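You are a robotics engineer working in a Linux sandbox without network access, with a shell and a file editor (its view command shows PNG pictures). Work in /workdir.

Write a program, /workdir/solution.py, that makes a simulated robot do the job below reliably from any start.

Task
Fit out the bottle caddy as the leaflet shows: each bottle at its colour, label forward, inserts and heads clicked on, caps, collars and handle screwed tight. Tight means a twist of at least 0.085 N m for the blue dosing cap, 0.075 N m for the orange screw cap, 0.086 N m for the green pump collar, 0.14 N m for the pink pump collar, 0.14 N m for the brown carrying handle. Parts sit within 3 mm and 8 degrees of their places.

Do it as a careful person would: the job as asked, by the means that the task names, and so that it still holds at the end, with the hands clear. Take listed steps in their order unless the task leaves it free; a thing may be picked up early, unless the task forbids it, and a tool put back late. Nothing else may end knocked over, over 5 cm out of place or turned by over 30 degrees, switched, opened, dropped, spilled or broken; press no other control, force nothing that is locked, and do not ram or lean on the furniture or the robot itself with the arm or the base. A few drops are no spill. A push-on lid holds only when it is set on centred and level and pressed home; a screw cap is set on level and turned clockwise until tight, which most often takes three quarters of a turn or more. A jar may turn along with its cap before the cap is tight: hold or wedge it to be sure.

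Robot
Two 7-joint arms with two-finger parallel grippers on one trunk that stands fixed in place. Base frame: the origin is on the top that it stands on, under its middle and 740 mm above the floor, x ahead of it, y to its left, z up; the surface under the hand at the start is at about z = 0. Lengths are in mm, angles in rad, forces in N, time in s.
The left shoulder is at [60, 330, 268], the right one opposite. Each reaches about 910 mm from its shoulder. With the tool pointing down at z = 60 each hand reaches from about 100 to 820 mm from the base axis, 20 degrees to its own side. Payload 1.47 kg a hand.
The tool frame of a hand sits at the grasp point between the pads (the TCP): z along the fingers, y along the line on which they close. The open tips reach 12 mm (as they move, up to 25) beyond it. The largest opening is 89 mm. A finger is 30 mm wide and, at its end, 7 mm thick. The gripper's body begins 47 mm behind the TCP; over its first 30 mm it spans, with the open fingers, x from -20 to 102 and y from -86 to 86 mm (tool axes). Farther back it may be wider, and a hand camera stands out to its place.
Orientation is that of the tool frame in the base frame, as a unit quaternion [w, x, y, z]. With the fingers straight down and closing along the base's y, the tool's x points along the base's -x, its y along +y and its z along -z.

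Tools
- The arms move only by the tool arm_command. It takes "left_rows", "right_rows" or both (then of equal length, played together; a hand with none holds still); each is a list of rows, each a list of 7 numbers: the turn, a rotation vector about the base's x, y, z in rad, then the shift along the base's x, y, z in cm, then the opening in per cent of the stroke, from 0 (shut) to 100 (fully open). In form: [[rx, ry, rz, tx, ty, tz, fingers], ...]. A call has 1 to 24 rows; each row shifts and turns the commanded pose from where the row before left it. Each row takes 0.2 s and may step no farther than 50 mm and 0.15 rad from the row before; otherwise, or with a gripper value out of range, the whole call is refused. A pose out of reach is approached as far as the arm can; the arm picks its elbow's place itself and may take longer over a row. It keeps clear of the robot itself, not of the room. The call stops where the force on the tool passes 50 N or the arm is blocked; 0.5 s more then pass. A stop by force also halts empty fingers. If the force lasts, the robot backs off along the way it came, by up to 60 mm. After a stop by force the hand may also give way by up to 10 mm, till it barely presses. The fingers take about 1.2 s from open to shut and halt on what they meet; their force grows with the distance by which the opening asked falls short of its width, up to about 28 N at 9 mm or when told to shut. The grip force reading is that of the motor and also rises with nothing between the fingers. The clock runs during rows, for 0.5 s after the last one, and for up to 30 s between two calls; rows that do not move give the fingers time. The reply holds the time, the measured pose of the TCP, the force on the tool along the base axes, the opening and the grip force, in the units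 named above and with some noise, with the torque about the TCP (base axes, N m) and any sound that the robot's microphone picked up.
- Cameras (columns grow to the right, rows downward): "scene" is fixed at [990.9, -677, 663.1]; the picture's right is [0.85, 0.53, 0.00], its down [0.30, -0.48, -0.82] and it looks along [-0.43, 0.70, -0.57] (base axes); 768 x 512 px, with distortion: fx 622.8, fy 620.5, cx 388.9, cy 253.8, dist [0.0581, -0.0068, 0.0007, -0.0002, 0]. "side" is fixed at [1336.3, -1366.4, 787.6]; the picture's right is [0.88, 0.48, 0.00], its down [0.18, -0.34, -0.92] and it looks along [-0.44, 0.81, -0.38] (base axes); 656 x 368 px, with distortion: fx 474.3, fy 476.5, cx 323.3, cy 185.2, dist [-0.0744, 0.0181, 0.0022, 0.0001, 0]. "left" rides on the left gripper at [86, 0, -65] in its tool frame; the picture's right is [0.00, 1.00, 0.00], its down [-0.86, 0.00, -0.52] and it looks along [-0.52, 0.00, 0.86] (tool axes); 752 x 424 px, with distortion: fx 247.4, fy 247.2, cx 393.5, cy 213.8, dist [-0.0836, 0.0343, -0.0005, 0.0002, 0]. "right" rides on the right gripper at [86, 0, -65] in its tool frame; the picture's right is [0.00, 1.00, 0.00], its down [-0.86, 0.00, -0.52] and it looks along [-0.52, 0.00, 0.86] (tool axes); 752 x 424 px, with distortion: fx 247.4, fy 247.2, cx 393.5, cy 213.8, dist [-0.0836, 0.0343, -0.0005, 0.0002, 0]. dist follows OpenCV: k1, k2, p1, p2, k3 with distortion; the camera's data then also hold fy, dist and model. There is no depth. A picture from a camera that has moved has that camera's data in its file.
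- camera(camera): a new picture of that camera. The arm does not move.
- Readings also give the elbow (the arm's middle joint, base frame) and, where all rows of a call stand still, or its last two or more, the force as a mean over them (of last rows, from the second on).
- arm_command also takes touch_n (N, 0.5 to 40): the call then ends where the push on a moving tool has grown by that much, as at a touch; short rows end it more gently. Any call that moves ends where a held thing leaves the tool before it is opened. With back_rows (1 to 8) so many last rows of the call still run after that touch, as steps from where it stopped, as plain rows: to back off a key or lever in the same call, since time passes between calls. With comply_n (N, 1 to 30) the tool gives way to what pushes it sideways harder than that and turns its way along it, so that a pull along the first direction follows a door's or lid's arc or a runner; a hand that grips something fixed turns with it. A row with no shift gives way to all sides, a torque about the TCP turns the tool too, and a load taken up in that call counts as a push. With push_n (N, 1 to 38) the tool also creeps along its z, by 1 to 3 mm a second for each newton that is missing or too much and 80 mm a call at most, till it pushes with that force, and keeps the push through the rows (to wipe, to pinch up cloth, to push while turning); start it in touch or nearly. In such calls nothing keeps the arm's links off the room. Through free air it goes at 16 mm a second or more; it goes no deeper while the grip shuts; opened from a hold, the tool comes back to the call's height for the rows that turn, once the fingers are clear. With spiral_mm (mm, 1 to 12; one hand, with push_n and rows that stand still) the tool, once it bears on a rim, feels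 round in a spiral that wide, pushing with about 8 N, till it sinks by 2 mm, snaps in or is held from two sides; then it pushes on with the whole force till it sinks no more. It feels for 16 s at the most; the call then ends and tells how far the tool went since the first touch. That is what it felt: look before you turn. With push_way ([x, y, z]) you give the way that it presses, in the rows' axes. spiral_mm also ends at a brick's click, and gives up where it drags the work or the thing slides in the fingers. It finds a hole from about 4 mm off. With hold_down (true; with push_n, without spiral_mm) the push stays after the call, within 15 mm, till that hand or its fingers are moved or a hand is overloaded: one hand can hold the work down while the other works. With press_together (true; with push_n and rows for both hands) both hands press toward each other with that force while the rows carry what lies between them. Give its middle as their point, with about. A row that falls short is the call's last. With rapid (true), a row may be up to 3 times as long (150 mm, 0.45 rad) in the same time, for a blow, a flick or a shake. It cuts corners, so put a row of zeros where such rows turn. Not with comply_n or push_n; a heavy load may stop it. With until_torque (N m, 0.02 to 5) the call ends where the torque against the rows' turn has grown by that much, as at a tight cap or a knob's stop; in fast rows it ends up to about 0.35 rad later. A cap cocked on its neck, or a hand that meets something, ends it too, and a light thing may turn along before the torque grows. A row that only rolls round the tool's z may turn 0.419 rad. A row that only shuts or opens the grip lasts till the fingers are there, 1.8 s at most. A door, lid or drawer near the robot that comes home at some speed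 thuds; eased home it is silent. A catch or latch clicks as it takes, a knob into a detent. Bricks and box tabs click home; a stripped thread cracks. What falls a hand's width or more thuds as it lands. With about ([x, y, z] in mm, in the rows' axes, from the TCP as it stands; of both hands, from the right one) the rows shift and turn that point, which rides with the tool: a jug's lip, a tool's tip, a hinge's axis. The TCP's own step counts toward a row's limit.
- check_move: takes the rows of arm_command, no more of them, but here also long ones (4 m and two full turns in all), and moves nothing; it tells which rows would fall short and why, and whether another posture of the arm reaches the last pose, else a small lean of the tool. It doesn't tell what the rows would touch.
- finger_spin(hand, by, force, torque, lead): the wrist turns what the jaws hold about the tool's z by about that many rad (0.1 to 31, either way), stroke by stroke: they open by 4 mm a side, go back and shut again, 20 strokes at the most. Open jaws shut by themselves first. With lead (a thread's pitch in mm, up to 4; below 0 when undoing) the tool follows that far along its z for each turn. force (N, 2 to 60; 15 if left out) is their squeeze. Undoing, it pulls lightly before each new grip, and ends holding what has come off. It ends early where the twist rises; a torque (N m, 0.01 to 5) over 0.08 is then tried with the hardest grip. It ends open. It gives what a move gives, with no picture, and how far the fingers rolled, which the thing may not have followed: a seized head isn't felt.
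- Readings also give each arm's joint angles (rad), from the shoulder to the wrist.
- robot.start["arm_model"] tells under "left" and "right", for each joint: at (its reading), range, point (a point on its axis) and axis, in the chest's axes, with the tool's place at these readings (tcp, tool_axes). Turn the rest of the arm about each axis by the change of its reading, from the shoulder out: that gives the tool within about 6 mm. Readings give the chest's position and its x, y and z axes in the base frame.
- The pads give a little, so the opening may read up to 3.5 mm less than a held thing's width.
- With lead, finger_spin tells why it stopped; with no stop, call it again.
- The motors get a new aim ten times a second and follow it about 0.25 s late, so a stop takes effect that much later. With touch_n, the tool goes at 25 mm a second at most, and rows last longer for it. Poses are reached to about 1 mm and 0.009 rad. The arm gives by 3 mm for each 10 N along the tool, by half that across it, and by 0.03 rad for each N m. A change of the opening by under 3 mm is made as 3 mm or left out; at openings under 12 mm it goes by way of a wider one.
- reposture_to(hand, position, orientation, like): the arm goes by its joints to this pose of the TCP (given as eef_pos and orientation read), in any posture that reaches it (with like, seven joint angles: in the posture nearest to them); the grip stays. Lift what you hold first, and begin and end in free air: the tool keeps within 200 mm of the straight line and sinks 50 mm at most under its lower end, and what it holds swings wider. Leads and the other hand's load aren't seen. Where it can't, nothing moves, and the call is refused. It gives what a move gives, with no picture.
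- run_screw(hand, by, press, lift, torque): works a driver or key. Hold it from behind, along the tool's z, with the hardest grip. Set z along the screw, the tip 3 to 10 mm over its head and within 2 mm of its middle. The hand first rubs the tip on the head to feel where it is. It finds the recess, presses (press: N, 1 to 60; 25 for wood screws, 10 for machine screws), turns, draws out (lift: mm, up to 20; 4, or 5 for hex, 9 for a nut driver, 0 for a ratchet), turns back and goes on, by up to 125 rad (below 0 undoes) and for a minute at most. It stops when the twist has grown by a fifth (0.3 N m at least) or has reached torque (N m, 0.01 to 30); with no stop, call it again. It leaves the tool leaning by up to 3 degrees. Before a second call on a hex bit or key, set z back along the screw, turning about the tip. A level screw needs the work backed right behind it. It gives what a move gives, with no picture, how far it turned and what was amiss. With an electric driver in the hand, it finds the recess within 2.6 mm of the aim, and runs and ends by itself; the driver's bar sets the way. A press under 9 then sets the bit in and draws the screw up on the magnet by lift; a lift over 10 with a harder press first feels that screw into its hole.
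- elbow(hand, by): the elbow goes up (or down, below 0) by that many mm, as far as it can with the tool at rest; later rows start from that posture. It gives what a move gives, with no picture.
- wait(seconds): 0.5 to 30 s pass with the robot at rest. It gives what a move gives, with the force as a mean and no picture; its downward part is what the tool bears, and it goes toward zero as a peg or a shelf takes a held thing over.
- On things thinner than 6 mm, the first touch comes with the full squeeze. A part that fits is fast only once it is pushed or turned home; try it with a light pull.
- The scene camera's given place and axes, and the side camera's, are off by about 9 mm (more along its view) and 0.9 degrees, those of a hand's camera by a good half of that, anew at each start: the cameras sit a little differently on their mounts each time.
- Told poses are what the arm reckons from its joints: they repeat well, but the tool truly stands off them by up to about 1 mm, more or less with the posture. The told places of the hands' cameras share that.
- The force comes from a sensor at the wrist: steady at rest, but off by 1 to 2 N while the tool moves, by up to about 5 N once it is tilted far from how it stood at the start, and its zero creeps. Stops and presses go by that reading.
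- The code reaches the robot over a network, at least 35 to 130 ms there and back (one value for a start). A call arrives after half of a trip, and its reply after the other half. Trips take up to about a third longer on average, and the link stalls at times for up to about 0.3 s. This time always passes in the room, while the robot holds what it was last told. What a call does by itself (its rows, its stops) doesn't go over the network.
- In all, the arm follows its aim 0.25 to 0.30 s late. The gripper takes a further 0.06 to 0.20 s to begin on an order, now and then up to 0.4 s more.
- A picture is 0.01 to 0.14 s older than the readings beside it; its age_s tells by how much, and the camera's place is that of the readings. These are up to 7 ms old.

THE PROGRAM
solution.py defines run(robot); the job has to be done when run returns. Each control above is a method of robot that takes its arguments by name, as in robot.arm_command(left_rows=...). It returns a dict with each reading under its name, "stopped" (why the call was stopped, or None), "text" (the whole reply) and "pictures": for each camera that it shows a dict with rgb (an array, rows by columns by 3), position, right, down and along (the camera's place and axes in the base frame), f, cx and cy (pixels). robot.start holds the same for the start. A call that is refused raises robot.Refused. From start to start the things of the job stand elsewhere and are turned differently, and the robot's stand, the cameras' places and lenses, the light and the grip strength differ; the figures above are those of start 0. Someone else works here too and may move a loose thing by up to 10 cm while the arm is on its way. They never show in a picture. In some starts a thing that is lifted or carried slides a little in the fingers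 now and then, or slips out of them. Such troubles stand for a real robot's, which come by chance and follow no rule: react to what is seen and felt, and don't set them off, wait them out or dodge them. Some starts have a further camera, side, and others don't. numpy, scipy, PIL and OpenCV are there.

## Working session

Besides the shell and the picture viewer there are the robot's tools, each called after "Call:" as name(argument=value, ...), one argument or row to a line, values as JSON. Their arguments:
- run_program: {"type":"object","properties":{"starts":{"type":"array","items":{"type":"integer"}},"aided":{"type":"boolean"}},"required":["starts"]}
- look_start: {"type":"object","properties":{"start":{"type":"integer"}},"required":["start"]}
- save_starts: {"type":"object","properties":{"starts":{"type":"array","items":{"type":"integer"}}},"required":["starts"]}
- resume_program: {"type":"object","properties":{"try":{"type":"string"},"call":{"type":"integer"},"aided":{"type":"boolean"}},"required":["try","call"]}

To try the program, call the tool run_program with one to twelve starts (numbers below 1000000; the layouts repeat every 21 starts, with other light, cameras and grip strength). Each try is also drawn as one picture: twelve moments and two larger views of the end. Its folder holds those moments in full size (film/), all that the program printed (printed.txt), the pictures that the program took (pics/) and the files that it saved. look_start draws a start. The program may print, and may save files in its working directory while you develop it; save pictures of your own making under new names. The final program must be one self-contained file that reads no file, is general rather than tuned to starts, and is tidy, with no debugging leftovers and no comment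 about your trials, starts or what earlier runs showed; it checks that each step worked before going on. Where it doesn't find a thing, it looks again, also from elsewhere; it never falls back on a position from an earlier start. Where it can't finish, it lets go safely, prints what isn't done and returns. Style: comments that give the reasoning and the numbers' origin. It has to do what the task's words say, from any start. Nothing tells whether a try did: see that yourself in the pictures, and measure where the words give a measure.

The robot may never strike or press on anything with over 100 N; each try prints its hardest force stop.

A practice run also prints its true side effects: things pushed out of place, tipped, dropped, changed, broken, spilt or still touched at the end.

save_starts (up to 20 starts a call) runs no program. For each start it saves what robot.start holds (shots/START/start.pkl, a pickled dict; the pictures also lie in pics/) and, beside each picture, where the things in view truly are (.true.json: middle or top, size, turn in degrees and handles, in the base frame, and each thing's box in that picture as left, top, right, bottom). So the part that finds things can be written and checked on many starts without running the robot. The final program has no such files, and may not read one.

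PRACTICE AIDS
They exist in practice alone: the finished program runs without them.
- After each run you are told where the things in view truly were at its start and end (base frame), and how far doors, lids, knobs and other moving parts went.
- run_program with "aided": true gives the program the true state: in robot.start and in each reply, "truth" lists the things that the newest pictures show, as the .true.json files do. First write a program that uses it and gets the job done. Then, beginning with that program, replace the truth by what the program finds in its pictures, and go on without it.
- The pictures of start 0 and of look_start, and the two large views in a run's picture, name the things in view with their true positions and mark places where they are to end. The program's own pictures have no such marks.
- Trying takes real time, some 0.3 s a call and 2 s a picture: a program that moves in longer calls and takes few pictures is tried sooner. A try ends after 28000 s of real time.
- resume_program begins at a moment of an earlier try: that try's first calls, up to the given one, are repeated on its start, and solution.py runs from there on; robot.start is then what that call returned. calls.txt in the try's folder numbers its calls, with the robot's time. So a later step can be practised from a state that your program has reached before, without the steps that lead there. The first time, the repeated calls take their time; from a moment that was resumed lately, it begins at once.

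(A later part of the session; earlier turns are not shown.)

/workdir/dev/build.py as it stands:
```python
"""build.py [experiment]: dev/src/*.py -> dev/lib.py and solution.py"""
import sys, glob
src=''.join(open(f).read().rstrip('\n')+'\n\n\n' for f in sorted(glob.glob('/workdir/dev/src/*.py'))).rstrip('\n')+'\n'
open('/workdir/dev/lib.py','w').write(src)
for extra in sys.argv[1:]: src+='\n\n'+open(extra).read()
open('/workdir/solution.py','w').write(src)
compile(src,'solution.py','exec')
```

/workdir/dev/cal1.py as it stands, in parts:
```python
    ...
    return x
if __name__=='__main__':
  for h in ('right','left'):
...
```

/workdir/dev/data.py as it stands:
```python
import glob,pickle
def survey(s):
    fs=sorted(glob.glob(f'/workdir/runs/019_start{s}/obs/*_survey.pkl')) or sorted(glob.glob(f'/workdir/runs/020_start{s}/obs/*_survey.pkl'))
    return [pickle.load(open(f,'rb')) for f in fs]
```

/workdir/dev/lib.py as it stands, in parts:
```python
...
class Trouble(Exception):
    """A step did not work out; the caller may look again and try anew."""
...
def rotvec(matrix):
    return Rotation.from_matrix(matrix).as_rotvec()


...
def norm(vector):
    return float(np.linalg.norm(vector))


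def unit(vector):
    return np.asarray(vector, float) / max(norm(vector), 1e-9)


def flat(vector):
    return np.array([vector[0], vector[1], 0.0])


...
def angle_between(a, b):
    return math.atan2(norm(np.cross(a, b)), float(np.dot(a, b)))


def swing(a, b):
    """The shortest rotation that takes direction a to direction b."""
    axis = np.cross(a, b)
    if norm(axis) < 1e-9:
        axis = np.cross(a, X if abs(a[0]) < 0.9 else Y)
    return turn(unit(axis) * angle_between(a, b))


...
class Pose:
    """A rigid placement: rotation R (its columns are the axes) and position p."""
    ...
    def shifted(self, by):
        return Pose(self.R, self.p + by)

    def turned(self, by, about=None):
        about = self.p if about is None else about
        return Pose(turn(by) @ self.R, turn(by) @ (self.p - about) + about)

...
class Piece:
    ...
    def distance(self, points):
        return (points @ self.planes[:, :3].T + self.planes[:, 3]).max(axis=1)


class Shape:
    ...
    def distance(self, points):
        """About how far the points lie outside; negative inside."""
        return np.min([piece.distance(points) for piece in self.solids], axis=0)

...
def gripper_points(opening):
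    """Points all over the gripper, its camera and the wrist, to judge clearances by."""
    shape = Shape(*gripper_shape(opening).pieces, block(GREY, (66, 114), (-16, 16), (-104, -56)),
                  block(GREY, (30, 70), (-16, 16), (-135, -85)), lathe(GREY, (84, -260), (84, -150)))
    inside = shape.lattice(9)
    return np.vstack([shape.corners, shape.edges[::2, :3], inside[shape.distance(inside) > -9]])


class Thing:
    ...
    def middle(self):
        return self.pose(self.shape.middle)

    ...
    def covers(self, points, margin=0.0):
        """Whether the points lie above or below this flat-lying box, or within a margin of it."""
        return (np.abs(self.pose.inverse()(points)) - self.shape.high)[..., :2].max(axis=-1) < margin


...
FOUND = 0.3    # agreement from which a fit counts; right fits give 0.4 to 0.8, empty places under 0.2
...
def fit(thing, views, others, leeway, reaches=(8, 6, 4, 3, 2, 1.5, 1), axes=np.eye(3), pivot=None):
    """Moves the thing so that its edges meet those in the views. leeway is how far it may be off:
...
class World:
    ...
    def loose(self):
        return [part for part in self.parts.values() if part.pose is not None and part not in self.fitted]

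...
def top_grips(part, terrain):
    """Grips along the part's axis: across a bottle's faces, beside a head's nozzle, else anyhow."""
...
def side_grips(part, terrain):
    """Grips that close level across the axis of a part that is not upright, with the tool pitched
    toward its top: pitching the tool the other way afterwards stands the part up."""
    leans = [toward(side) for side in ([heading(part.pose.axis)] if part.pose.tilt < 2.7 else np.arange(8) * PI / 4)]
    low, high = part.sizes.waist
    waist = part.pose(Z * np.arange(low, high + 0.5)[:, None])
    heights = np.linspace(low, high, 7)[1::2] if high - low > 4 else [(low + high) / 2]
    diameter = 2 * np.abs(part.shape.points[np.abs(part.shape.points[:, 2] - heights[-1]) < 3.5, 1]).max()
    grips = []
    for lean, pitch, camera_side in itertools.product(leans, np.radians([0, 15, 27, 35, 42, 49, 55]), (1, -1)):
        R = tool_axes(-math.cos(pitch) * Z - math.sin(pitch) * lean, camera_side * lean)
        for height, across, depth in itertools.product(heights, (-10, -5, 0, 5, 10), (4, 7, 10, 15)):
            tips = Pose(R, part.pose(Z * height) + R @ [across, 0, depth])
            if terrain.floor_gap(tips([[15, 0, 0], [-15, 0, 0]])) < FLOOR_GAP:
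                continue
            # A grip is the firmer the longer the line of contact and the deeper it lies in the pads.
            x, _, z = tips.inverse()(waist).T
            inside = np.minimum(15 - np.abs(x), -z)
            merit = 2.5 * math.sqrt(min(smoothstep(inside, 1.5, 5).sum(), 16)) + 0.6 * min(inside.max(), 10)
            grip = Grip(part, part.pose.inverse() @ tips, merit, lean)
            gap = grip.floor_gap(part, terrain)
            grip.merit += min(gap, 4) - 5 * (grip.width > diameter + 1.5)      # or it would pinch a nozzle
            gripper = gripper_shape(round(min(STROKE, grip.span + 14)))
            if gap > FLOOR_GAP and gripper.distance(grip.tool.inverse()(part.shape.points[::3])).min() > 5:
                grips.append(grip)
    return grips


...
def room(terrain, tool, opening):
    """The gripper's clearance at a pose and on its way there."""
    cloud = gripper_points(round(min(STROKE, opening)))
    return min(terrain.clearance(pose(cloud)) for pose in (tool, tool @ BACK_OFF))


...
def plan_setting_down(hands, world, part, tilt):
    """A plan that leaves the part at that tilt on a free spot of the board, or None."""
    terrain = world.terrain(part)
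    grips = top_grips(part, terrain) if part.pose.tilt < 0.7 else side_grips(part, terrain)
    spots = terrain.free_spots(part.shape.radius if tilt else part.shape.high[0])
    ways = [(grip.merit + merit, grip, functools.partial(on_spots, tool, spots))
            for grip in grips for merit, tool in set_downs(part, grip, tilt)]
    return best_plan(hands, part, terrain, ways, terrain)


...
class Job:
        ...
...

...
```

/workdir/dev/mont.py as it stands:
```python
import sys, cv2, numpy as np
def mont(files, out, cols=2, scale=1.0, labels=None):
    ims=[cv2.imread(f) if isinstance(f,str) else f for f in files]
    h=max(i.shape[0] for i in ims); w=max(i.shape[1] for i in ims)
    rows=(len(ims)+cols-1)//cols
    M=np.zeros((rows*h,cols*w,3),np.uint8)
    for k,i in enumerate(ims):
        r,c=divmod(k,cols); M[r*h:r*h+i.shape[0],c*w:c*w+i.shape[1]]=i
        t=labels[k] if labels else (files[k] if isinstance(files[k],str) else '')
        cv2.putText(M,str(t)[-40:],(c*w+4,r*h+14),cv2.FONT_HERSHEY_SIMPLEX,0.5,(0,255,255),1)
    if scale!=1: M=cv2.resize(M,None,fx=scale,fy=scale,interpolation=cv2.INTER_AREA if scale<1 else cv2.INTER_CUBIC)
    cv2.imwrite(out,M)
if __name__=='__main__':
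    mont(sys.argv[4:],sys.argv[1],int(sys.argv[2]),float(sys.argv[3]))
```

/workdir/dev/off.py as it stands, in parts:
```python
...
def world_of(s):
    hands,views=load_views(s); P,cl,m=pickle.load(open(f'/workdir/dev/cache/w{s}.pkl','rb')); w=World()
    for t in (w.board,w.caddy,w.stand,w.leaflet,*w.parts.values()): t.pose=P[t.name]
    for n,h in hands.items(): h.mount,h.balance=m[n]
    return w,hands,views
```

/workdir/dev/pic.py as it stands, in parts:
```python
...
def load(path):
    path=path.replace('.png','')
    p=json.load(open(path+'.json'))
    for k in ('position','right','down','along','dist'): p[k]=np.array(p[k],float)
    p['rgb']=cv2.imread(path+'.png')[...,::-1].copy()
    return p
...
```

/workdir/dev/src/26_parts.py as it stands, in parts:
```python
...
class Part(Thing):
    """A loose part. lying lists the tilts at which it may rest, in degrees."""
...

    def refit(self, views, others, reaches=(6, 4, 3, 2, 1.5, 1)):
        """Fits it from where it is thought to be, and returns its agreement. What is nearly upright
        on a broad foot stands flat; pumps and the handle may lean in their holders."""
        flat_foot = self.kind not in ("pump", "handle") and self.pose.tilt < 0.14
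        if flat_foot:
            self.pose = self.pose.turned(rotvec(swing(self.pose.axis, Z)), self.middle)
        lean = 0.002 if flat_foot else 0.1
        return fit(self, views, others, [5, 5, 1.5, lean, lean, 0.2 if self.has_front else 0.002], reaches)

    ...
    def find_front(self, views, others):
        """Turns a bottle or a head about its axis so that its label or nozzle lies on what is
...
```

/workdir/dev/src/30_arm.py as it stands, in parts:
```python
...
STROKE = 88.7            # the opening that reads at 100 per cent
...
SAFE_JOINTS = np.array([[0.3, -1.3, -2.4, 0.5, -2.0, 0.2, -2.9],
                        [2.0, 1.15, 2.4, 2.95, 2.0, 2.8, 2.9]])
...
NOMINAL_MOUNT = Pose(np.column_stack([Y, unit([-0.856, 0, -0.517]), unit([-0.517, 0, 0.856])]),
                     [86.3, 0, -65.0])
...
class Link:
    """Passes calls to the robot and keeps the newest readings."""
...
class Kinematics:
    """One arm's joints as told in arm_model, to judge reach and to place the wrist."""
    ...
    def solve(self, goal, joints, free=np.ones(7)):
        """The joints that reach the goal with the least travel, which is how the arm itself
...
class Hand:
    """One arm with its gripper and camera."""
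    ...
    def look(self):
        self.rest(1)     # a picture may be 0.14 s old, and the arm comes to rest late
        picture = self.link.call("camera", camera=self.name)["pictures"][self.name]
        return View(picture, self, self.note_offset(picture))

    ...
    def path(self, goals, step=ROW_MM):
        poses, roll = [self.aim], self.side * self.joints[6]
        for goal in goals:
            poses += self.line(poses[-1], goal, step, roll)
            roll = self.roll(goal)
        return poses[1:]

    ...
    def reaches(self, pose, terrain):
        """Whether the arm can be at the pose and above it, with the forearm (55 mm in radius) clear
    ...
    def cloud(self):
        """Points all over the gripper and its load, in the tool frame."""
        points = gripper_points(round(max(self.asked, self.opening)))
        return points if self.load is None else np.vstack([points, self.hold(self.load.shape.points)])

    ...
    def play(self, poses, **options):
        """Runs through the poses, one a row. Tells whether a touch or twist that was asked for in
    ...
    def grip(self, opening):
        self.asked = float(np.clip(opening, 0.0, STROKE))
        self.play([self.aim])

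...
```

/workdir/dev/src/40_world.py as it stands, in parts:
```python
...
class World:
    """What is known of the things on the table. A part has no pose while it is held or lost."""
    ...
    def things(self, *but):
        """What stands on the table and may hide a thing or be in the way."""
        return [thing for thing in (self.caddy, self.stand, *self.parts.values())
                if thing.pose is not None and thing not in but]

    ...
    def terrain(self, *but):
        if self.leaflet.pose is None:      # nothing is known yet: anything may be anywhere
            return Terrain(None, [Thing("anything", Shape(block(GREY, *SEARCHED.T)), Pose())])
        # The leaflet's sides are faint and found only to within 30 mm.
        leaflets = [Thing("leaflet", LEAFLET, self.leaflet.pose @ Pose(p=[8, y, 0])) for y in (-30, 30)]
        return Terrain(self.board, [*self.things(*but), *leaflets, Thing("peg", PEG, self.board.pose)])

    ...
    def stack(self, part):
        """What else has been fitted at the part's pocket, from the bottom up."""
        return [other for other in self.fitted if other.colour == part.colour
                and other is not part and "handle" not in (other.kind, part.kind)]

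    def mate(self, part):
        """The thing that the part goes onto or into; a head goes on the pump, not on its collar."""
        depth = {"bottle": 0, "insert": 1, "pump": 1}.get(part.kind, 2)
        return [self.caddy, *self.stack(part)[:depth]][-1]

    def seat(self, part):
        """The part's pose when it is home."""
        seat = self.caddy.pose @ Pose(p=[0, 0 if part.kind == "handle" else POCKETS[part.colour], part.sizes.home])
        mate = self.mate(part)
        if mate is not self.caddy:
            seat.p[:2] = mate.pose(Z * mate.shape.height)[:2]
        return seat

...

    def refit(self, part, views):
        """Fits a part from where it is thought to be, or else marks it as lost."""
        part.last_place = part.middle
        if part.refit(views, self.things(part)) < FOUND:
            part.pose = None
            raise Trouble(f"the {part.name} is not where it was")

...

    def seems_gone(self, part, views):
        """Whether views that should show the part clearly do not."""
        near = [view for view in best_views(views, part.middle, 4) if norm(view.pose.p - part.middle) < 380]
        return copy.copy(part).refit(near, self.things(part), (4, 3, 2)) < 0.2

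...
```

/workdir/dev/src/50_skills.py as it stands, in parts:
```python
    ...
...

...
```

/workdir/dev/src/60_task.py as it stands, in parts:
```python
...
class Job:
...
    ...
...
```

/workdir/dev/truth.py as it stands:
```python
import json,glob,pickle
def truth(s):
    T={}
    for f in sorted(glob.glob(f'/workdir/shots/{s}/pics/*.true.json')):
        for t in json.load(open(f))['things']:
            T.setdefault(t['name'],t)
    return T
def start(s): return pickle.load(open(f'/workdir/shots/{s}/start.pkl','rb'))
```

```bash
        raise Trouble(f"the {hand.load.name} is not seen in the fingers")
    return view.tool.inverse() @ view.load.pose


def check_load(hand, world, view):
    """Notes whether the load has slid. Only the change since it was gripped is taken from the
    pictures, since a single view is unsure of distances but unsure alike each time."""
    hold = see_load(hand, world, view) @ hand.hold_less_seen
    corners = hand.load.shape.corners
    if np.linalg.norm(hold(corners) - hand.hold(corners), axis=1).max() > 0.8:
        hand.hold = hold


def pick(world, part, plan):
    """Looks at the part closely, grips it and notes how it sits in the fingers."""
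    hand, grip, terrain = plan.hand, plan.grip, world.terrain()
    hand.asked = min(STROKE, plan.opening)
    tool = part.pose @ grip.tool
    above = Pose(pointing_down(heading(tool.R[:, 0])), [*part.middle[:2], tool.p[2]])
    wide = looks(hand, terrain, above.at_height(max(CRUISE, tool.p[2])), [0])
    for other in world.loose():
        if world.seems_gone(other, wide):
            other.last_place, other.pose = other.middle, None
            raise Trouble(f"the {other.name} is not where it was")
    views = looks(hand, terrain, above, [-70]) + looks(hand, terrain, tool @ BACK_OFF, [0])
    world.refit(part, views)
    hand.move(Pose((part.pose @ grip.tool).R, [*(part.pose @ grip.tool @ BACK_OFF).p[:2], hand.aim.p[2]]))
    hand.approach(part.pose @ grip.tool @ BACK_OFF)
    hand.approach(part.pose @ grip.tool)
    world.refit(part, [*views, hand.look()])
    if norm((part.pose @ grip.tool).p - hand.pose.p) > 1.5:
        hand.approach(part.pose @ grip.tool)
    hand.grip(0)
    if not -7 < hand.opening - grip.width < 3:
        raise Trouble(f"the fingers closed to {hand.opening:.0f} mm on the {part.name}")
    # The pads centre the part between them; what is off along them, and about them, stays.
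    error = hand.pose.inverse() @ part.pose @ grip.tool
    hand.hold = Pose(turn(rotvec(error.R) * Y), error.p * [1, 0, 1]) @ grip.tool.inverse()
    hand.load, hand.span, part.pose = part, grip.span, None
    hand.hold_less_seen = see_load(hand, world, hand.look()).inverse() @ hand.hold


def unload(hand):
    """From now on the part counts as standing where the hand has brought it."""
    part, hand.load = hand.load, None
    part.pose = hand.pose @ hand.hold
    part.last_place = part.middle


def let_go(hand):
    """Takes the push off what is held, opens, and backs away along the tool's axis."""
    hand.play([hand.pose])
    hand.grip(max(hand.opening, hand.span) + 10)
    hand.move(hand.aim @ BACK_OFF, step=10)


def set_down(hand, world, end):
    """Lowers the load until it, or the fingers, touch the board, and lets go."""
    part, terrain, planned = hand.load, world.terrain(), end @ hand.hold
    hand.travel(end, terrain, end)
    check_load(hand, world, hand.look())
    end = planned @ hand.hold.inverse()
    end = end.shifted(-Z * min(0.0, terrain.floor_gap(end(hand.cloud()))))
    hand.move(end.at_height(max(end.p[2] + 10, hand.aim.p[2])))
    hand.approach(end.shifted(7 * Z))
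    hand.feel(end.shifted(-3 * Z), 2, 0.7)
    unload(hand)
    let_go(hand)
    if part.pose.tilt < 0.75:
        part.pose = Pose(swing(part.pose.axis, Z) @ part.pose.R, [*part.pose.p[:2], BOARD_TOP])


def place(hand, world):
    """Brings the load onto its seat. Parts have under a millimetre of play and catch on flat rims,
    so it is lowered lightly, and where it catches it is lifted and tried a little to one side."""
    part, sizes, terrain = hand.load, hand.load.sizes, world.terrain()
    end = best_end(hand, world.terrain(*world.stack(part)), on_seat(part, world.seat(part), hand.hold), hand.span + 10)
    if end is None:
        raise Trouble(f"the {part.name} cannot be brought to its seat as it is held")
    spin = heading((world.seat(part).inverse() @ end @ hand.hold).R[:, 0])

    def tool(height):
        return world.seat(part).spun(spin).shifted(Z * (height - sizes.home)) @ hand.hold.inverse()

    def look_again(view):
        check_load(hand, world, view)
        world.refit_seat(part, [*views, view])

    def height():
        return (hand.pose @ hand.hold).p[2] - BOARD_TOP

    *views, last = looks(hand, terrain, end, [-70, 0] if angle_between(end.axis, -Z) < 0.3 else [0])
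    look_again(last)
    views.append(last)
    hand.move(tool(max(height(), sizes.rim + 8)))
    hand.approach(tool(sizes.rim + 8))
    for count, peck in enumerate(PECKS):
        if count % 8 == 0:
            hand.move(tool(sizes.rim + 6))
            look_again(hand.look())
        offset = pointing_down(heading(end.R[:, 0])) @ peck
        hand.line_up(tool(sizes.rim + 2.5).shifted(offset), hand.hold(Z * 66 if part.kind == "pump" else Z * 0))
        bottom = tool(sizes.home - 3).shifted(offset)
        hand.feel(bottom, 2, 0.7)
        if height() < sizes.entered:
            if height() > sizes.home + 2 and part.kind in ("bottle", "pump"):
                hand.feel(bottom, 3, 0.7)       # it may only have rubbed on the way
            return
        hand.move(hand.aim.shifted(3 * Z))
    raise Trouble(f"the {part.name} does not enter its seat")


def press(hand):
    """Pushes down until the part snaps home. The arm's give would add half as much force sideways
    and tip the caddy, so the tool yields that way. Push fits take up to 35 N."""
    for force in (20, 30, 38, 38):
        hand.play([hand.aim] * 8, push_n=force, comply_n=2)
        if "snap" in hand.link.readings["text"]:
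            break
    snapped = "snap" in hand.link.readings["text"]
    hand.play([hand.pose.shifted(z * Z) for z in (0, 0)])
    return snapped


def screw(hand, world, part):
    """Turns the part clockwise, stroke by stroke, to a little over twice the twist asked for,
    which brings it against its stop. The fingers may slip sooner; 1.4 times will then do."""
    terrain = world.terrain(part, *world.stack(part))
    lead, most_turn = (1.25, 90) if part.kind == "handle" else (3.0, 30)     # threads' pitch, and twice their length
    goal, least = 2.2 * TIGHT[part.name], 1.4 * TIGHT[part.name]
    axis, zero, turned, strained = part.pose.p, hand.twist, 0.0, 0.0
    while turned < most_turn:
        twist = hand.twist - zero
        if twist > goal or (twist > least and strained > 0.9):
            return
        # The twist builds up over the last half radian and the arm stops late, so that is done slowly.
        slow = twist > 0.05
        poses = hand.rolling(axis, -0.03 if slow else -ROW_RAD, lead, terrain)
        if poses:
            before = hand.pose
            hand.play(poses, until_torque=max(0.03, goal - twist) if slow else 0.06)
            angle = (heading(before.R[:, 0]) - heading(hand.pose.R[:, 0]) + 0.5) % (2 * PI) - 0.5
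            turned, strained = turned + max(angle, 0.05), strained + angle * (twist > least)
            continue
        level = hand.pose.p[2]
        hand.play([hand.aim.at_height(level)])
        hand.grip(hand.opening + 9)
        hand.move(Pose(pointing_down(heading(hand.aim.R[:, 0])), [*axis[:2], level]))
        while poses := hand.rolling(axis, ROW_RAD, 0, terrain):
            hand.play(poses)
        zero, turned = hand.twist, turned + 0.5
        hand.grip(0)
        hand.play([hand.aim.shifted(-Z)])      # 2 N keep it on its thread
    raise Trouble(f"the {part.name} does not come tight")


def square_bottle(hand, world, part):
    """Tightening wrings the bottle by up to 9 degrees in its pocket: turns it back by its cap."""
    bottle, back = world.stack(part)[0], 0.12
    for _ in range(3):
        hand.move(hand.aim.turned(Z * back, part.pose.p))
        bottle.pose = bottle.pose.spun(-world.misfit(bottle)[3])
        fit(bottle, [hand.look()], world.things(bottle), [1, 1, 0.01, 1e-4, 1e-4, 0.1], (3, 2, 1.5, 1))
        back = -world.misfit(bottle)[3]
        if abs(back) < 0.04:
            break


def look_over(hand, world, part):
    """Looks at a part on its seat from the tags' side, where labels and nozzles are, and returns
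    how far it is from home."""
    terrain, seat = world.terrain(), world.seat(part)
    side = heading(seat.p - hand.shoulder)
    side += np.clip(wrap(heading(seat.R[:, 0]) - side), -2.4, 2.4)
    views = looks(hand, terrain, Pose(pointing_down(side), part.pose(Z * part.shape.height)), [60, 0, -70])
    world.refit_seat(part, views)
    part.find_front(views, world.things(part))
    world.refit(part, views)
    return world.misfit(part)


def fasten(hand, world):
    """Brings the part that the hand holds on its seat home, lets go and checks it."""
    part = hand.load
    unload(hand)
    if part.has_front:
        hand.move(hand.aim.turned(-Z * world.misfit(part)[3], part.pose.p))
    elif part.kind == "insert" and not press(hand):
        raise Trouble(f"the {part.name} did not click")
    elif part.name in TIGHT:
        screw(hand, world, part)
        part.pose = part.pose.at_height(world.seat(part).p[2])
        if part.kind != "handle":
            square_bottle(hand, world, part)
    let_go(hand)
    part.pose = world.seat(part).shifted(Z * 2 * (part.kind == "head"))
    aside, above, lean, turned = look_over(hand, world, part)
    if part.kind == "head" and world.has_entered(part) and abs(turned) < 0.07:
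        # The pads would slide on a head at 24 N, so the shut tips press on its top.
        top = Pose(hand.aim.R, part.pose(Z * (part.shape.height + tip_reach(0))))
        hand.grip(0)
        hand.travel(top, world.terrain())
        hand.approach(top.shifted(4 * Z))
        hand.feel(top.shifted(-5 * Z), 2, 0.7)
        snapped = press(hand)
        hand.move(hand.aim @ BACK_OFF, step=10)
        hand.grip(40)
        if not snapped:
            raise Trouble(f"the {part.name} did not click")
        part.pose = world.seat(part)
        aside, above, lean, turned = look_over(hand, world, part)
    # The task allows 3 mm and 8 degrees.
    if aside > 2.5 or above > 2.5 or lean > 0.1 or abs(turned) > 0.07 + 0.04 * (part.kind == "bottle"):
        raise Trouble(f"the {part.name} is not home")
    world.fitted.append(part)
''')

open('dev/src/60_task.py','w').write('''# ---------------------------------------------------------------------------------------------
# The job
# ---------------------------------------------------------------------------------------------

STEPS = ("bottle", "insert", "cap", "pump", "collar", "head", "handle")     # the leaflet's order
ATTEMPTS = 8
SURVEY_HEIGHT = 230.0


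class Job:
    """One arm works at a time; the other waits at its side of the table."""

    def __init__(self, robot):
        link = Link(robot)
        self.hands = [Hand(link, "right"), Hand(link, "left")]
        self.world = World()

    def holder(self):
        return next((hand for hand in self.hands if hand.load is not None), None)

    def held(self):
        return [hand.load for hand in self.hands]

    def parking(self, hand):
        return Pose(pointing_down(hand.side * 0.5), [380, hand.side * 520, 280])

    def park(self, hand):
        if not hand.parked:
            hand.travel(self.parking(hand), self.world.terrain())
            hand.parked = True

    def use(self, hand):
        for other in self.hands:
            if other is not hand:
                self.park(other)
        return hand

    def nearest_hand(self, point):
        return self.use(min(self.hands, key=lambda hand: norm(point - hand.shoulder) - 150 * (not hand.parked)))

    def unfold(self):
        """An arm may start in a posture that is unfit for this table, so it is parked by its joints."""
        for hand in self.hands:
            hand.move(hand.aim.at_height(max(hand.aim.p[2], 280)))
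            if not hand.can_follow([self.parking(hand)], hand.joints):
                hand.reposture(self.parking(hand), next(hand.postures(self.parking(hand))))
            self.park(hand)

    # Finding

    def survey(self):
        """Pictures of the whole table, from two stations for each hand."""
        views = []
        for hand in self.hands:
            self.use(hand)
            if hand.load is None:
                hand.grip(STROKE)
            for y in (370, 125) if hand is self.hands[0] else (125, 370):
                views += look_round(hand, self.world.terrain(), np.array([490, hand.side * y, SURVEY_HEIGHT]), 40)
        return views

    def review(self, point):
        """Looks round a place where something may have changed, and then everywhere if a part is lost."""
        world = self.world
        centre = np.array([*np.clip(point[:2], [380, -430], [600, 430]), SURVEY_HEIGHT])
        views = look_round(self.nearest_hand(centre), world.terrain(), centre, 40)
        box = np.clip(centre + [[-220, -220, -1e3], [220, 220, 1e3]], *SEARCHED)
        world.review(views, box, self.held())
        if world.lost(self.held()):
            world.review(views + self.survey(), SEARCHED, self.held())

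    def examine(self, part):
        """Looks at a part from four sides, close by, and finds its attitude anew."""
        world, middle = self.world, part.middle
        views = look_round(self.nearest_hand(middle), world.terrain(), middle + 40 * Z, 0)
        box = middle + np.outer([-1, 1], [1, 1, 1]) * (part.shape.radius + 40)
        world.search([part], Evidence(views, *np.maximum(box, SEARCHED[0])), views)
        if part.pose is None:
            raise Trouble(f"the {part.name} is not where it was")

    # Fitting

    def shift(self, part, tilt):
        """Sets the part on a free spot at that tilt, if there is a way to."""
        plan = plan_setting_down(self.hands, self.world, part, tilt)
        if plan is not None:
            pick(self.world, part, plan._replace(hand=self.use(plan.hand)))
            set_down(plan.hand, self.world, plan.end)
        return plan is not None

    def free_up(self, part):
        """Stands the part up, or else moves it or the nearest thing in the way to more room.
        What is upside down is laid on its side first."""
        def as_it_is(thing):
            return thing.pose.tilt if 0.7 <= thing.pose.tilt < 2.3 else PI / 2 * (thing.pose.tilt > 2)

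        tries = [(part, 0.0)] if part.kind != "pump" and part.pose.tilt < 2.3 else []
        around = sorted(self.world.loose(), key=lambda other: other.distance(part.middle[None])[0])[:4]
        tries += [(other, as_it_is(other)) for other in around if other.kind != "pump" or other.pose.tilt > 0.7]
        for other, tilt in tries:
            if self.shift(other, tilt):
                return self.examine(other)
        raise Trouble(f"no way was found to grip the {part.name}")

    def install(self, part):
        """Takes the part from wherever it is, or goes on with it in the hand, until it is home."""
        world, hand, entered = self.world, self.holder(), False
        if hand is None:
            if part.pose is None:
                raise Trouble(f"the {part.name} was not found")
            if part.pose.tilt > 0.14 or part.kind == "head":
                self.examine(part)
            for _ in range(4):
                if plan := plan_fitting(self.hands, world, part):
                    break
                self.free_up(part)
            else:
                raise Trouble(f"the {part.name} did not come to rest where it can be gripped")
            hand, entered = self.use(plan.hand), world.has_entered(part)
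            pick(world, part, plan)
        if not entered:
            place(self.use(hand), world)
        fasten(hand, world)

    def put_aside(self, hand):
        """Sets the load down on a free spot, as it is held."""
        terrain, part = self.world.terrain(), hand.load
        tool = hand.aim.shifted(-flat((hand.aim @ hand.hold)(part.shape.middle)))
        tool = tool.shifted(Z * (BOARD_TOP - tool(hand.cloud())[:, 2].min()))
        end = best_end(self.use(hand), terrain, on_spots(tool, terrain.free_spots(part.shape.radius / 2)), hand.span + 10)
        if end is None:
            raise Trouble(f"there is no room to set the {part.name} down")
        set_down(hand, self.world, end)

    def release(self):
        """After trouble: notes a lost load, and takes the fingers off what they were working on."""
        for hand in self.hands:
            if hand.load is not None:
                hand.load.last_place = hand.pose(hand.hold.p)
                if hand.opening < 3:
                    hand.load = None
            if hand.load is None and hand.asked < hand.opening + 1:
                let_go(hand)

    def recover(self, part, attempt):
        self.release()
        hand = self.holder()
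        if hand is not None and (hand.load is not part or (attempt % 2 and part.kind != "pump")):
            self.put_aside(hand)
        places = [other.last_place for other in (*self.world.lost(self.held()), part) if other.last_place is not None]
        self.review(places[0] if places else self.world.caddy.pose.p)

    def do(self, part):
        for attempt in range(ATTEMPTS):
            try:
                if attempt:
                    self.recover(part, attempt - 1)
                return self.install(part)
            except Trouble as trouble:
                print(f"{part.name}: {trouble}")
        raise Trouble(f"the {part.name} could not be fitted")

    def work(self):
        world = self.world
        self.unfold()
        world.read_survey(self.survey())
        for kind in STEPS:
            while todo := [part for part in world.parts.values() if part.kind == kind and part not in world.fitted]:
                # What stands upright goes first, which leaves more room for the rest.
                self.do(min(todo, key=lambda part: PI if part.pose is None else round(part.pose.tilt, 0)))

    def finish(self):
        """Lets go of what is still held and takes the hands out of the way."""
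        for action in (self.release, lambda: self.holder() and self.put_aside(self.holder()),
                       *(functools.partial(self.park, hand) for hand in self.hands)):
            try:
                action()
            except Trouble as trouble:
                print(trouble)
        undone = [name for name, part in self.world.parts.items() if part not in self.world.fitted]
        print(f"Not done: {', '.join(undone)}." if undone else "The caddy is fitted out.")


def run(robot):
    job = Job(robot)
    try:
        job.work()
    except Trouble as trouble:
        print(f"Giving up: {trouble}.")
    job.finish()
''')
sub(a,"        self.parked = False\n        self.note_offset","        self.hold_less_seen = Pose()   # that pose against what a picture showed right after gripping\n        self.span = 0.0                # what the fingers must open to, to pass the part\n        self.parked = False\n        self.note_offset")
E
python dev/build.py && echo ok; python - <<'E'
import pickle
s=pickle.load(open('/workdir/shots/0/start.pkl','rb')); print([k for k in s])
E
```

```text
ok
['stopped', 'text', 'time', 'left_eef_pos', 'left_orientation', 'left_force', 'left_torque', 'left_opening', 'left_finger_force', 'left_joint angles', 'left_elbow', 'right_eef_pos', 'right_orientation', 'right_force', 'right_torque', 'right_opening', 'right_finger_force', 'right_joint angles', 'right_elbow', 'chest position', 'chest axes', 'pictures', 'arm_model']
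```

```bash
cd /workdir; grep -h "^turn" runs/01*/printed.txt | grep -v None | cut -c1-250 | head -3; python - <<'E'
def sub(f,a,b,n=1):
    s=open(f).read(); assert s.count(a)>=1,(f,a); open(f,'w').write(s.replace(a,b) if n==0 else s.replace(a,b,n))
k='dev/src/50_skills.py'
s=open(k).read()
a=s.index("    for force in (20, 30, 38, 38):"); b=s.index("def screw(")
s=s[:a]+'''    def push(force):
        hand.play([hand.aim] * 8, push_n=force, comply_n=2)
        return "snap" in hand.link.readings["text"]

    snapped = any(push(force) for force in (20, 30, 38, 38))
    snapped |= push(1)
    hand.aim = hand.pose
    return snapped


'''+s[b:]
open(k,'w').write(s)
sub(k,'''        fit(bottle, [hand.look()], world.things(bottle), [1, 1, 0.01, 1e-4, 1e-4, 0.1], (3, 2, 1.5, 1))
''','''        world.refit_bottle(bottle, [hand.look()])
''')
sub(k,'''    part.find_front(views, world.things(part))
    world.refit(part, views)
''','''    part.find_front(views, world.things(part))
    world.refit(part, views, standing=False)
''')
w='dev/src/40_world.py'
sub(w,'''    def refit(self, part, views):''','''    def refit_bottle(self, bottle, views):
        """Fits a bottle within its play in the pocket; what is on it goes along."""
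        before = bottle.pose.p
        score = fit(bottle, views, self.things(bottle), [1.5, 1.5, 0.01, 1e-4, 1e-4, 0.08], (3, 2, 1.5, 1))
        for part in self.stack(bottle):
            part.pose = part.pose.shifted(bottle.pose.p - before)
        return score

    def refit(self, part, views, standing=True):''')
sub(w,"part.refit(views, self.things(part)) < FOUND","part.refit(views, self.things(part), standing) < FOUND")
sub(w,"self.things(part), (4, 3, 2)) < 0.2","self.things(part), reaches=(4, 3, 2)) < 0.2")
s=open(w).read()
a=s.index("        mate = self.mate(part)\n        if mate is not self.caddy:\n            if fit("); b=s.index("    def seems_gone")
s=s[:a]+'''        bottle, mate = next(iter(self.stack(part)), None), self.mate(part)
        if bottle and self.refit_bottle(bottle, views) < FOUND:
            raise Trouble(f"the {bottle.name} is not seen in its place")
        if mate not in (self.caddy, bottle):
            fit(mate, views, self.things(mate), [1, 1, 0.01, 1e-4, 1e-4, 1e-4], (2, 1.5, 1, 1))

'''+s[b:]
open(w,'w').write(s)
p='dev/src/26_parts.py'
sub(p,"def refit(self, views, others, reaches=","def refit(self, views, others, standing=True, reaches=")
sub(p,"flat_foot = self.kind not in","flat_foot = standing and self.kind not in")
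sub(p,"[5, 5, 1.5, lean, lean,","[5, 5, 1.5 if standing else 4, lean, lean,")
t='dev/src/60_task.py'
sub(t,"(370, 125) if hand is self.hands[0] else (125, 370)","(125, 370)")
sub(t,"hand.asked < hand.opening + 1","hand.asked == 0")
E
cat > dev/mock.py <<'E'
"""kinematic mock: checks planning and motion logic without perception"""
from off import *
import resource, traceback
class Refused(Exception): pass
class Robot:
    Refused=Refused
    def __init__(s,n):
        s.start=pickle.load(open(f'/workdir/shots/{n}/start.pkl','rb')); s.r={k:v for k,v in s.start.items() if k not in('pictures','arm_model')}
        s.K={h:Kinematics(s.start,h) for h in('left','right')}; s.P={}; s.J={}; s.t=0; s.width=0; s.turned=0; s.n=dict(repost=0,pics=0,calls=0); s.low={}; s.j1=9; s.j7=0
        for h in s.K:
            w,x,y,z=s.r[h+'_orientation']; s.P[h]=Pose(Rotation.from_quat([x,y,z,w]).as_matrix(),s.r[h+'_eef_pos']); s.J[h]=np.array(s.r[h+'_joint angles'])
            s.start['pictures'][h]=s.pic(h)
    def pic(s,h):
        c=s.P[h]@NOMINAL_MOUNT; p=dict(s.start['pictures'][h]); p.update(position=c.p,right=c.R[:,0],down=c.R[:,1],along=c.R[:,2]); return p
    def reply(s,h,stopped=None,text=''):
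        x,y,z,w=Rotation.from_matrix(s.P[h].R).as_quat(); s.n['calls']+=1
        s.r.update({h+'_orientation':[w,x,y,z],h+'_eef_pos':s.P[h].p,h+'_joint angles':s.J[h],'stopped':stopped,'text':text,'time':s.t}); return dict(s.r)
    def camera(s,camera): s.n['pics']+=1; r=s.reply(camera); r['pictures']={camera:s.pic(camera)}; return r
    def ik(s,h,P,J):
        keep=SAFE_JOINTS.copy(); SAFE_JOINTS[:]=[[-9]*7,[9]*7]; J=s.K[h].solve(P,J); SAFE_JOINTS[:]=keep
        assert J is not None,('unreachable',P.p); return J
    def reposture_to(s,hand,position,orientation,like):
        w,x,y,z=orientation; s.P[hand]=Pose(Rotation.from_quat([x,y,z,w]).as_matrix(),position); s.J[hand]=s.ik(hand,s.P[hand],like); s.n['repost']+=1; s.t+=2; return s.reply(hand)
    def arm_command(s,left_rows=None,right_rows=None,touch_n=None,until_torque=None,push_n=None,comply_n=None):
        h='left' if left_rows else 'right'; hand=[x for x in job.hands if x.name==h][0]; W=job.world; s.t+=0.6
        assert 0<len(left_rows or right_rows)<=24
        for row in left_rows or right_rows:
            assert norm(row[:3])<=0.15 and norm(row[3:6])<=5 and 0<=row[6]<=100,row
            s.P[h]=s.P[h].turned(row[:3]).shifted(np.array(row[3:6])*10); s.J[h]=s.ik(h,s.P[h],s.J[h]); s.t+=max(0.2,norm(row[3:6])*0.4*bool(touch_n))
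            s.r[h+'_opening']=max(row[6]*STROKE/100,s.width if row[6]==0 else 0); P=s.P[h]
            if W.leaflet.pose is not None:
                s.j1=min(s.j1,s.J[h][0]); s.j7=max(s.j7,abs(s.J[h][6]))
                if norm(row[:6])>1e-6:
                    pts=P(gripper_points(round(s.r[h+'_opening']))); 
                    for th in [*W.things(),W.leaflet]:
                        if norm(th.middle-P.p)<th.shape.radius+200 and th is not s.cur and not (s.cur and th in W.stack(s.cur)):
                            d=th.distance(pts).min()
                            if d<3: s.low[(s.cur and s.cur.name,th.name)]=min(d,s.low.get((s.cur and s.cur.name,th.name),9))
            if until_torque:
                s.turned-=row[2]; tw=max(0,s.turned-(50 if s.cur.kind=='handle' else 12))*0.3; old=s.r[h+'_torque'][2]
                if tw-old>until_torque: s.r[h+'_torque']=[0,0,tw]; return s.reply(h,'as was asked')
            if touch_n and touch_n<5:
                L=hand.load
                if L is None: return s.reply(h,'as was asked')
                pose=P@hand.hold
                if norm(flat(pose.p-W.seat(L).p))<6 and pose.p[2]<W.seat(L).p[2]+{'insert':1.5,'cap':4,'collar':6,'head':1.5,'handle':9}.get(L.kind,0): s.turned=0; return s.reply(h,'as was asked')
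                if P(hand.cloud())[:,2].min()<8: return s.reply(h,'as was asked')
        s.r[h+'_torque']=[0,0,max(0,s.turned-(50 if s.cur.kind=='handle' else 12))*0.3 if until_torque else 0]
        return s.reply(h,text='snap' if push_n else '')
    cur=None
lib.fit=lambda *a,**k:0.6
lib.Part.find_front=lambda *a:1
lib.Evidence=lambda *a:None
lib.World.search=lambda *a:None
lib.World.review=lambda *a:None
opick=lib.pick
def pick2(world,part,plan):
    rb.width=plan.grip.width; rb.cur=part; tool=part.pose@plan.grip.tool
    if V or part.pose.tilt>0.14: notes.append('%s t%.0f %s tool%.0f>%.0f w%.0f room%.0f'%(part.name,np.degrees(part.pose.tilt),plan.hand.name[0],np.degrees(angle_between(tool.axis,-Z)),np.degrees(angle_between(plan.end.axis,-Z)),plan.grip.width,room(world.terrain(part),tool,plan.opening)))
    opick(world,part,plan)
lib.pick=pick2
def run_one(n,edit=None):
    global job,rb,notes
    notes=[]; rb=Robot(n); job=lib.Job(rb); t=time.time()
    def read(self,views):
        P=pickle.load(open(f'/workdir/dev/cache/w{n}.pkl','rb'))[0]
        for th in (self.board,self.caddy,self.stand,self.leaflet,*self.parts.values()): th.pose=P[th.name]
        for p in self.parts.values():
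            if p.pose is not None and p.kind not in('pump','handle'): p.refit([],[])
            if p.pose is not None:
                pts=p.pose(p.shape.corners); g=(pts[:,2]-8*self.board.covers(pts,0)).min()
                if g<4: p.pose=p.pose.shifted(-Z*g)
        if edit: edit(self)
    lib.World.read_survey=read
    try: job.work()
    except Exception as e: print('FAIL',repr(e)); V and traceback.print_exc()
    print(n,'t%.0f cpu%.0f'%(rb.t,time.time()-t),*rb.n.values(),'j1 %.2f j7 %.2f'%(rb.j1,rb.j7),{k:round(v,1) for k,v in rb.low.items()} or '','; '.join(notes),flush=True)
V='-v' in sys.argv
if __name__=='__main__':
    for n in map(int,[a for a in sys.argv[1:] if a!='-v']): run_one(n)
E
python dev/build.py; cd dev; timeout 500 python mock.py -v 0 2>&1 | tail -30 | cut -c1-900
```

```text
Traceback (most recent call last):
  File "/workdir/dev/mock.py", line 75, in run_one
    try: job.work()
         ~~~~~~~~^^
  File "/workdir/dev/lib.py", line 1951, in work
    self.do(min(todo, key=lambda part: PI if part.pose is None else round(part.pose.tilt, 0)))
    ~~~~~~~^^^^^^^^^^^^^^^^^^^^^^^^^^^^^^^^^^^^^^^^^^^^^^^^^^^^^^^^^^^^^^^^^^^^^^^^^^^^^^^^^^^
  File "/workdir/dev/lib.py", line 1942, in do
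    raise Trouble(f"the {part.name} could not be fitted")
lib.Trouble: the blue insert could not be fitted
blue insert: the blue insert did not come to rest where it can be gripped
blue insert: the blue insert did not come to rest where it can be gripped
blue insert: the blue insert did not come to rest where it can be gripped
blue insert: the blue insert did not come to rest where it can be gripped
blue insert: the blue insert did not come to rest where it can be gripped
blue insert: the blue insert did not come to rest where it can be gripped
blue insert: the blue insert did not come to rest where it can be gripped
blue insert: the blue insert did not come to rest where it can be gripped
FAIL Trouble('the blue insert could not be fitted')
0 t2141 cpu311 29 465 1863 j1 0.31 j7 2.78  green bottle t0 r tool0>0 w44 room20; orange bottle t0 r tool0>0 w44 room20; pink bottle t0 r tool0>0 w44 room20; blue bottle t90 r tool35>55 w44 room20; blue bottle t0 r tool0>0 w44 room20; orange insert t0 l tool0>0 w11 room20; blue cap t0 r tool0>0 w36 room20; blue cap t0 r tool0>0 w36 room20; blue cap t0 r tool0>0 w36 room20; blue cap t0 r tool0>0 w36 room20; blue cap t0 r tool0>0 w36 room20; blue cap t0 r tool0>0 w36 room20; blue cap t0 r tool0>0 w36 room20; blue cap t0 r tool0>0 w36 room20; blue cap t0 r tool0>0 w36 room20; blue cap t0 r tool0>0 w36 room20; blue cap t0 r tool0>0 w36 room20; blue cap t0 r tool0>0 w36 room20; blue cap t0 r tool0>0 w36 room20; blue cap t0 r tool0>0 w36 room20; blue cap t0 r tool0>0 w36 room20; blue cap t0 r tool0>0 w36 room20; blue cap t0 r tool0>0 w36 room20; blue cap t0 r tool0>0 w36 room20; blue cap t0 r 
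```

```bash
cd /workdir/dev; wc -l src/*.py | tail -1; cat > /tmp/d1.py <<'E'
import sys; sys.path.insert(0,'/workdir/dev')
from off import *
class RB: pass
for s in (0,3,7,10,12,13,14,15,17,18,20):
    if s==18: continue
    w,_,views=world_of(s); rb=RB(); rb.start=pickle.load(open(f'/workdir/shots/{s}/start.pkl','rb')); L=Link(rb); hands=[Hand(L,'right'),Hand(L,'left')]
    p=w.parts['blue insert']; T=w.terrain(p); G=top_grips(p,T)
    out=[]
    for g in G:
        t=p.pose@g.tool; out.append((room(T,t,g.span+14)>=4,[h.reaches(t,T) for h in hands]))
    print(s,p.pose.p,'axis',p.pose.axis,len(G),sum(o[0] for o in out),np.sum([o[1] for o in out],0))
E
python /tmp/d1.py
```

```text
 1951 total
0 [ 650.98 -284.14    5.01] axis [ 0.52 -0.04  0.86] 70 70 [0 0]
3 [ 643.53 -346.33    5.68] axis [ 0.66 -0.02  0.76] 32 32 [0 0]
7 [ 656.25 -422.36    4.04] axis [0.43 0.   0.9 ] 72 72 [0 0]
10 [648.05 -73.05   6.97] axis [ 0.7  -0.01  0.72] 19 19 [0 0]
12 [650.8    2.99   9.61] axis [0.91 0.07 0.4 ] 1 1 [0 0]
13 [657.6  -58.01   3.27] axis [ 0.41 -0.    0.91] 72 72 [0 0]
14 [ 655.12 -194.76    3.9 ] axis [ 0.53 -0.01  0.85] 58 58 [0 0]
15 [651.93  -0.6    7.08] axis [0.58 0.01 0.82] 72 69 [0 0]
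17 [ 656.29 -289.73    4.47] axis [ 0.46 -0.03  0.89] 72 72 [0 0]
20 [651.34  33.23   6.97] axis [0.6  0.02 0.8 ] 62 62 [0 0]
```

```bash
cd /workdir; cat > dev/ed.py <<'E'
import glob
def sub(f,a,b,n=1):
    f=glob.glob(f'/workdir/dev/src/{f}*.py')[0] if f.isdigit() else f
    s=open(f).read(); assert s.count(a)>=1,(f,a); open(f,'w').write(s.replace(a,b) if n==0 else s.replace(a,b,n))
def between(f,a,b,new):
    f=glob.glob(f'/workdir/dev/src/{f}*.py')[0] if f.isdigit() else f
    s=open(f).read(); i=s.index(a); j=s.index(b,i) if b else len(s); open(f,'w').write(s[:i]+new+s[j:])
E
cd dev; python - <<'E'
from ed import *
sub('45',"    grips = top_grips(part, terrain) if part.pose.tilt < 0.7 else side_grips(part, terrain)\n",
"    grips = (top_grips(part, terrain) if part.pose.tilt < 0.7 else []) + (side_grips(part, terrain) if part.pose.tilt > 0.14 else [])\n")
sub('45',"np.radians([0, 15, 27, 35, 42, 49, 55])","np.radians([-15, 0, 15, 27, 35, 42, 49, 55])")
sub('60',"        around = sorted(self.world.loose(), key=lambda other: other.distance(part.middle[None])[0])[:4]\n        tries += [(other, as_it_is(other)) for other in around if other.kind != \"pump\" or other.pose.tilt > 0.7]\n",
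'''        gaps = {other: other.distance(part.pose(part.shape.corners)).min() for other in self.world.loose()}
        tries += [(other, as_it_is(other)) for other in sorted(gaps, key=gaps.get)
                  if gaps[other] < 60 and (other.kind != "pump" or other.pose.tilt > 0.7)]
''')
sub('/workdir/dev/mock.py',"        for p in self.parts.values():\n","""        T=truth(n)
        for nm,p in self.parts.items():
            tr=T[NAMES[nm]]
            if p.pose is None: print('missing',nm); self.fitted.append(p); p.pose=Pose(p=[400,-800,0]); continue
            if 10<tr['tilt']<45:
                a=np.radians(tr['tilt']); p.pose=p.pose.turned(rotvec(swing(p.pose.axis,np.cos(a)*Z+np.sin(a)*unit(flat(p.pose.axis)))),p.middle)
        for p in self.parts.values():
""")
sub('/workdir/dev/mock.py',"    try: job.work()","    lib.ATTEMPTS=2\n    try: job.work()")
E
python build.py; (timeout 570 python mock.py 0 1 2 3 4 5 6 7 8 9 > /tmp/m1.txt 2>&1 &) ; timeout 570 python mock.py 10 11 12 13 14 15 16 17 19 20 > /tmp/m2.txt 2>&1; sleep 5; cat /tmp/m1.txt /tmp/m2.txt | cut -c1-520
```

```text
FAIL AssertionError(('unreachable', array([593.89,  -4.51, 185.9 ])))
0 t1327 cpu33 24 229 1049 j1 0.31 j7 2.78  blue bottle t90 r tool35>55 w44 room20; blue insert t29 r tool0>23 w30 room20; pink pump t84 l tool49>35 w34 room15; brown handle t82 l tool42>40 w16 room20
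brown handle: the left arm has no safe posture for a move
brown handle: the left arm has no safe posture for a move
FAIL Trouble('the brown handle could not be fitted')
1 t1251 cpu28 22 226 1027 j1 0.36 j7 2.69  pink pump t84 l tool0>0 w34 room20; pink pump t84 r tool27>57 w34 room20; brown handle t90 l tool0>0 w16 room20; brown handle t90 l tool42>48 w16 room20; brown handle t90 l tool42>48 w16 room20
pink pump: the left arm has no safe posture for a move
FAIL AssertionError(('unreachable', array([ 378.71, -189.47,  318.68])))
2 t794 cpu16 17 136 622 j1 0.34 j7 2.75 {('pink head', 'pink pump'): np.float64(1.7)} pink pump t83 l tool49>34 w34 room14
3 t1687 cpu56 35 260 1282 j1 0.30 j7 2.81  blue bottle t90 l tool0>0 w44 room14; blue bottle t90 r tool35>55 w45 room20; blue insert t39 r tool15>12 w30 room20; pink pump t83 l tool27>56 w34 room10; brown handle t90 l tool0>0 w16 room20; brown handle t90 l tool35>55 w16 room20
4 t1503 cpu33 25 225 1133 j1 0.31 j7 2.85  blue bottle t90 r tool35>55 w44 room20; pink pump t85 l tool49>36 w34 room11
5 t1484 cpu39 20 230 1126 j1 0.32 j7 2.70  pink pump t83 l tool55>28 w34 room19; green collar t27 l tool15>36 w29 room20; brown handle t88 l tool35>53 w16 room6
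pink head: no way was found to grip the pink head
pink head: no way was found to grip the pink head
FAIL Trouble('the pink head could not be fitted')
6 t975 cpu57 17 167 771 j1 0.30 j7 2.71  pink pump t84 l tool55>29 w34 room15
pink pump: the left arm has no safe posture for a move
pink pump: the left arm has no safe posture for a move
FAIL Trouble('the pink pump could not be fitted')
7 t814 cpu19 24 146 658 j1 0.31 j7 2.76  blue insert t25 r tool0>19 w30 room20; pink pump t83 l tool27>56 w34 room20; pink pump t83 l tool27>56 w34 room20
pink pump: the left arm has no safe posture for a move
pink pump: the left arm has no safe posture for a move
FAIL Trouble('the pink pump could not be fitted')
8 t758 cpu14 20 132 600 j1 0.32 j7 2.82  pink pump t84 l tool49>35 w34 room20; pink pump t84 l tool49>35 w34 room20
blue bottle: the left arm has no safe posture for a move
blue bottle: the left arm has no safe posture for a move
FAIL Trouble('the blue bottle could not be fitted')
10 t319 cpu16 16 53 242 j1 0.40 j7 2.34  blue bottle t91 l tool49>42 w44 room10; blue bottle t91 l tool49>42 w44 room10
pink pump: the right arm has no safe posture for a move
FAIL AssertionError(('unreachable', array([439.42, 199.38, 344.66])))
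11 t679 cpu56 13 121 551 j1 0.35 j7 2.70  pink pump t84 r tool0>0 w34 room5
pink head: the left arm has no safe posture for a move
12 t1508 cpu36 21 233 1145 j1 0.30 j7 2.70  blue insert t66 l tool0>36 w29 room20; pink pump t84 l tool27>57 w34 room20; pink head t26 l tool0>26 w27 room20; brown handle t87 r tool55>32 w16 room14
orange bottle: the right arm has no safe posture for a move
orange bottle: the right arm has no safe posture for a move
FAIL Trouble('the orange bottle could not be fitted')
13 t364 cpu8 20 65 283 j1 0.31 j7 2.65  orange bottle t90 r tool35>55 w44 room20; orange bottle t90 r tool35>55 w44 room20
brown handle: the brown handle did not come to rest where it can be gripped
brown handle: the brown handle did not come to rest where it can be gripped
FAIL Trouble('the brown handle could not be fitted')
14 t1631 cpu77 19 311 1359 j1 0.35 j7 2.77  blue insert t30 r tool0>18 w30 room20; pink pump t83 l tool27>56 w34 room20; green collar t24 l tool15>33 w29 room20; pink head t26 l tool26>0 w26 room20; brown handle t88 r tool0>0 w16 room15; brown handle t88 r tool0>0 w16 room20; brown handle t88 r tool0>0 w16 room20; brown handle t88 r tool0>0 w16 room20; brown handle t88 r tool0>0 w16 room20; brown handle t88 r tool0>0 w16 room20; brown handle t88 r tool0>0 w16 room20; brown handle t88 r tool0>0 w16 room20
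missing pink pump
15 t1496 cpu36 26 229 1145 j1 0.30 j7 2.70 {('pink head', 'stand'): np.float64(2.9)} blue bottle t90 r tool55>35 w44 room20; blue insert t35 r tool0>11 w29 room10; brown handle t84 l tool42>42 w16 room16
brown handle: the right arm has no safe posture for a move
FAIL AssertionError(('unreachable', array([526.91, 123.18, 330.13])))
16 t1155 cpu27 20 205 942 j1 0.32 j7 2.74  pink pump t84 l tool49>35 w34 room6; brown handle t88 l tool0>0 w16 room14; brown handle t88 r tool35>53 w16 room18
brown handle: the left arm has no safe posture for a move
brown handle: the left arm has no safe posture for a move
FAIL Trouble('the brown handle could not be fitted')
17 t1376 cpu32 33 244 1108 j1 0.30 j7 2.89  blue bottle t90 r tool55>35 w45 room20; blue insert t26 r tool0>14 w30 room20; pink pump t84 l tool27>57 w34 room20; green head t89 l tool55>16 w16 room20; brown handle t91 l tool42>49 w16 room16; brown handle t91 l tool42>49 w16 room16
blue bottle: the left arm has no safe posture for a move
FAIL AssertionError(('unreachable', array([ 407.26, -225.66,  336.19])))
19 t351 cpu17 18 61 277 j1 0.31 j7 2.57  blue bottle t91 r tool15>15 w44 room20; blue bottle t91 l tool35>56 w44 room15
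blue bottle: the left arm has no safe posture for a move
FAIL AssertionError(('unreachable', array([ 407.56, -236.18,  303.39])))
20 t328 cpu20 13 58 259 j1 0.33 j7 2.47  blue bottle t90 r tool15>15 w45 room20; blue bottle t90 l tool42>48 w45 room20
```

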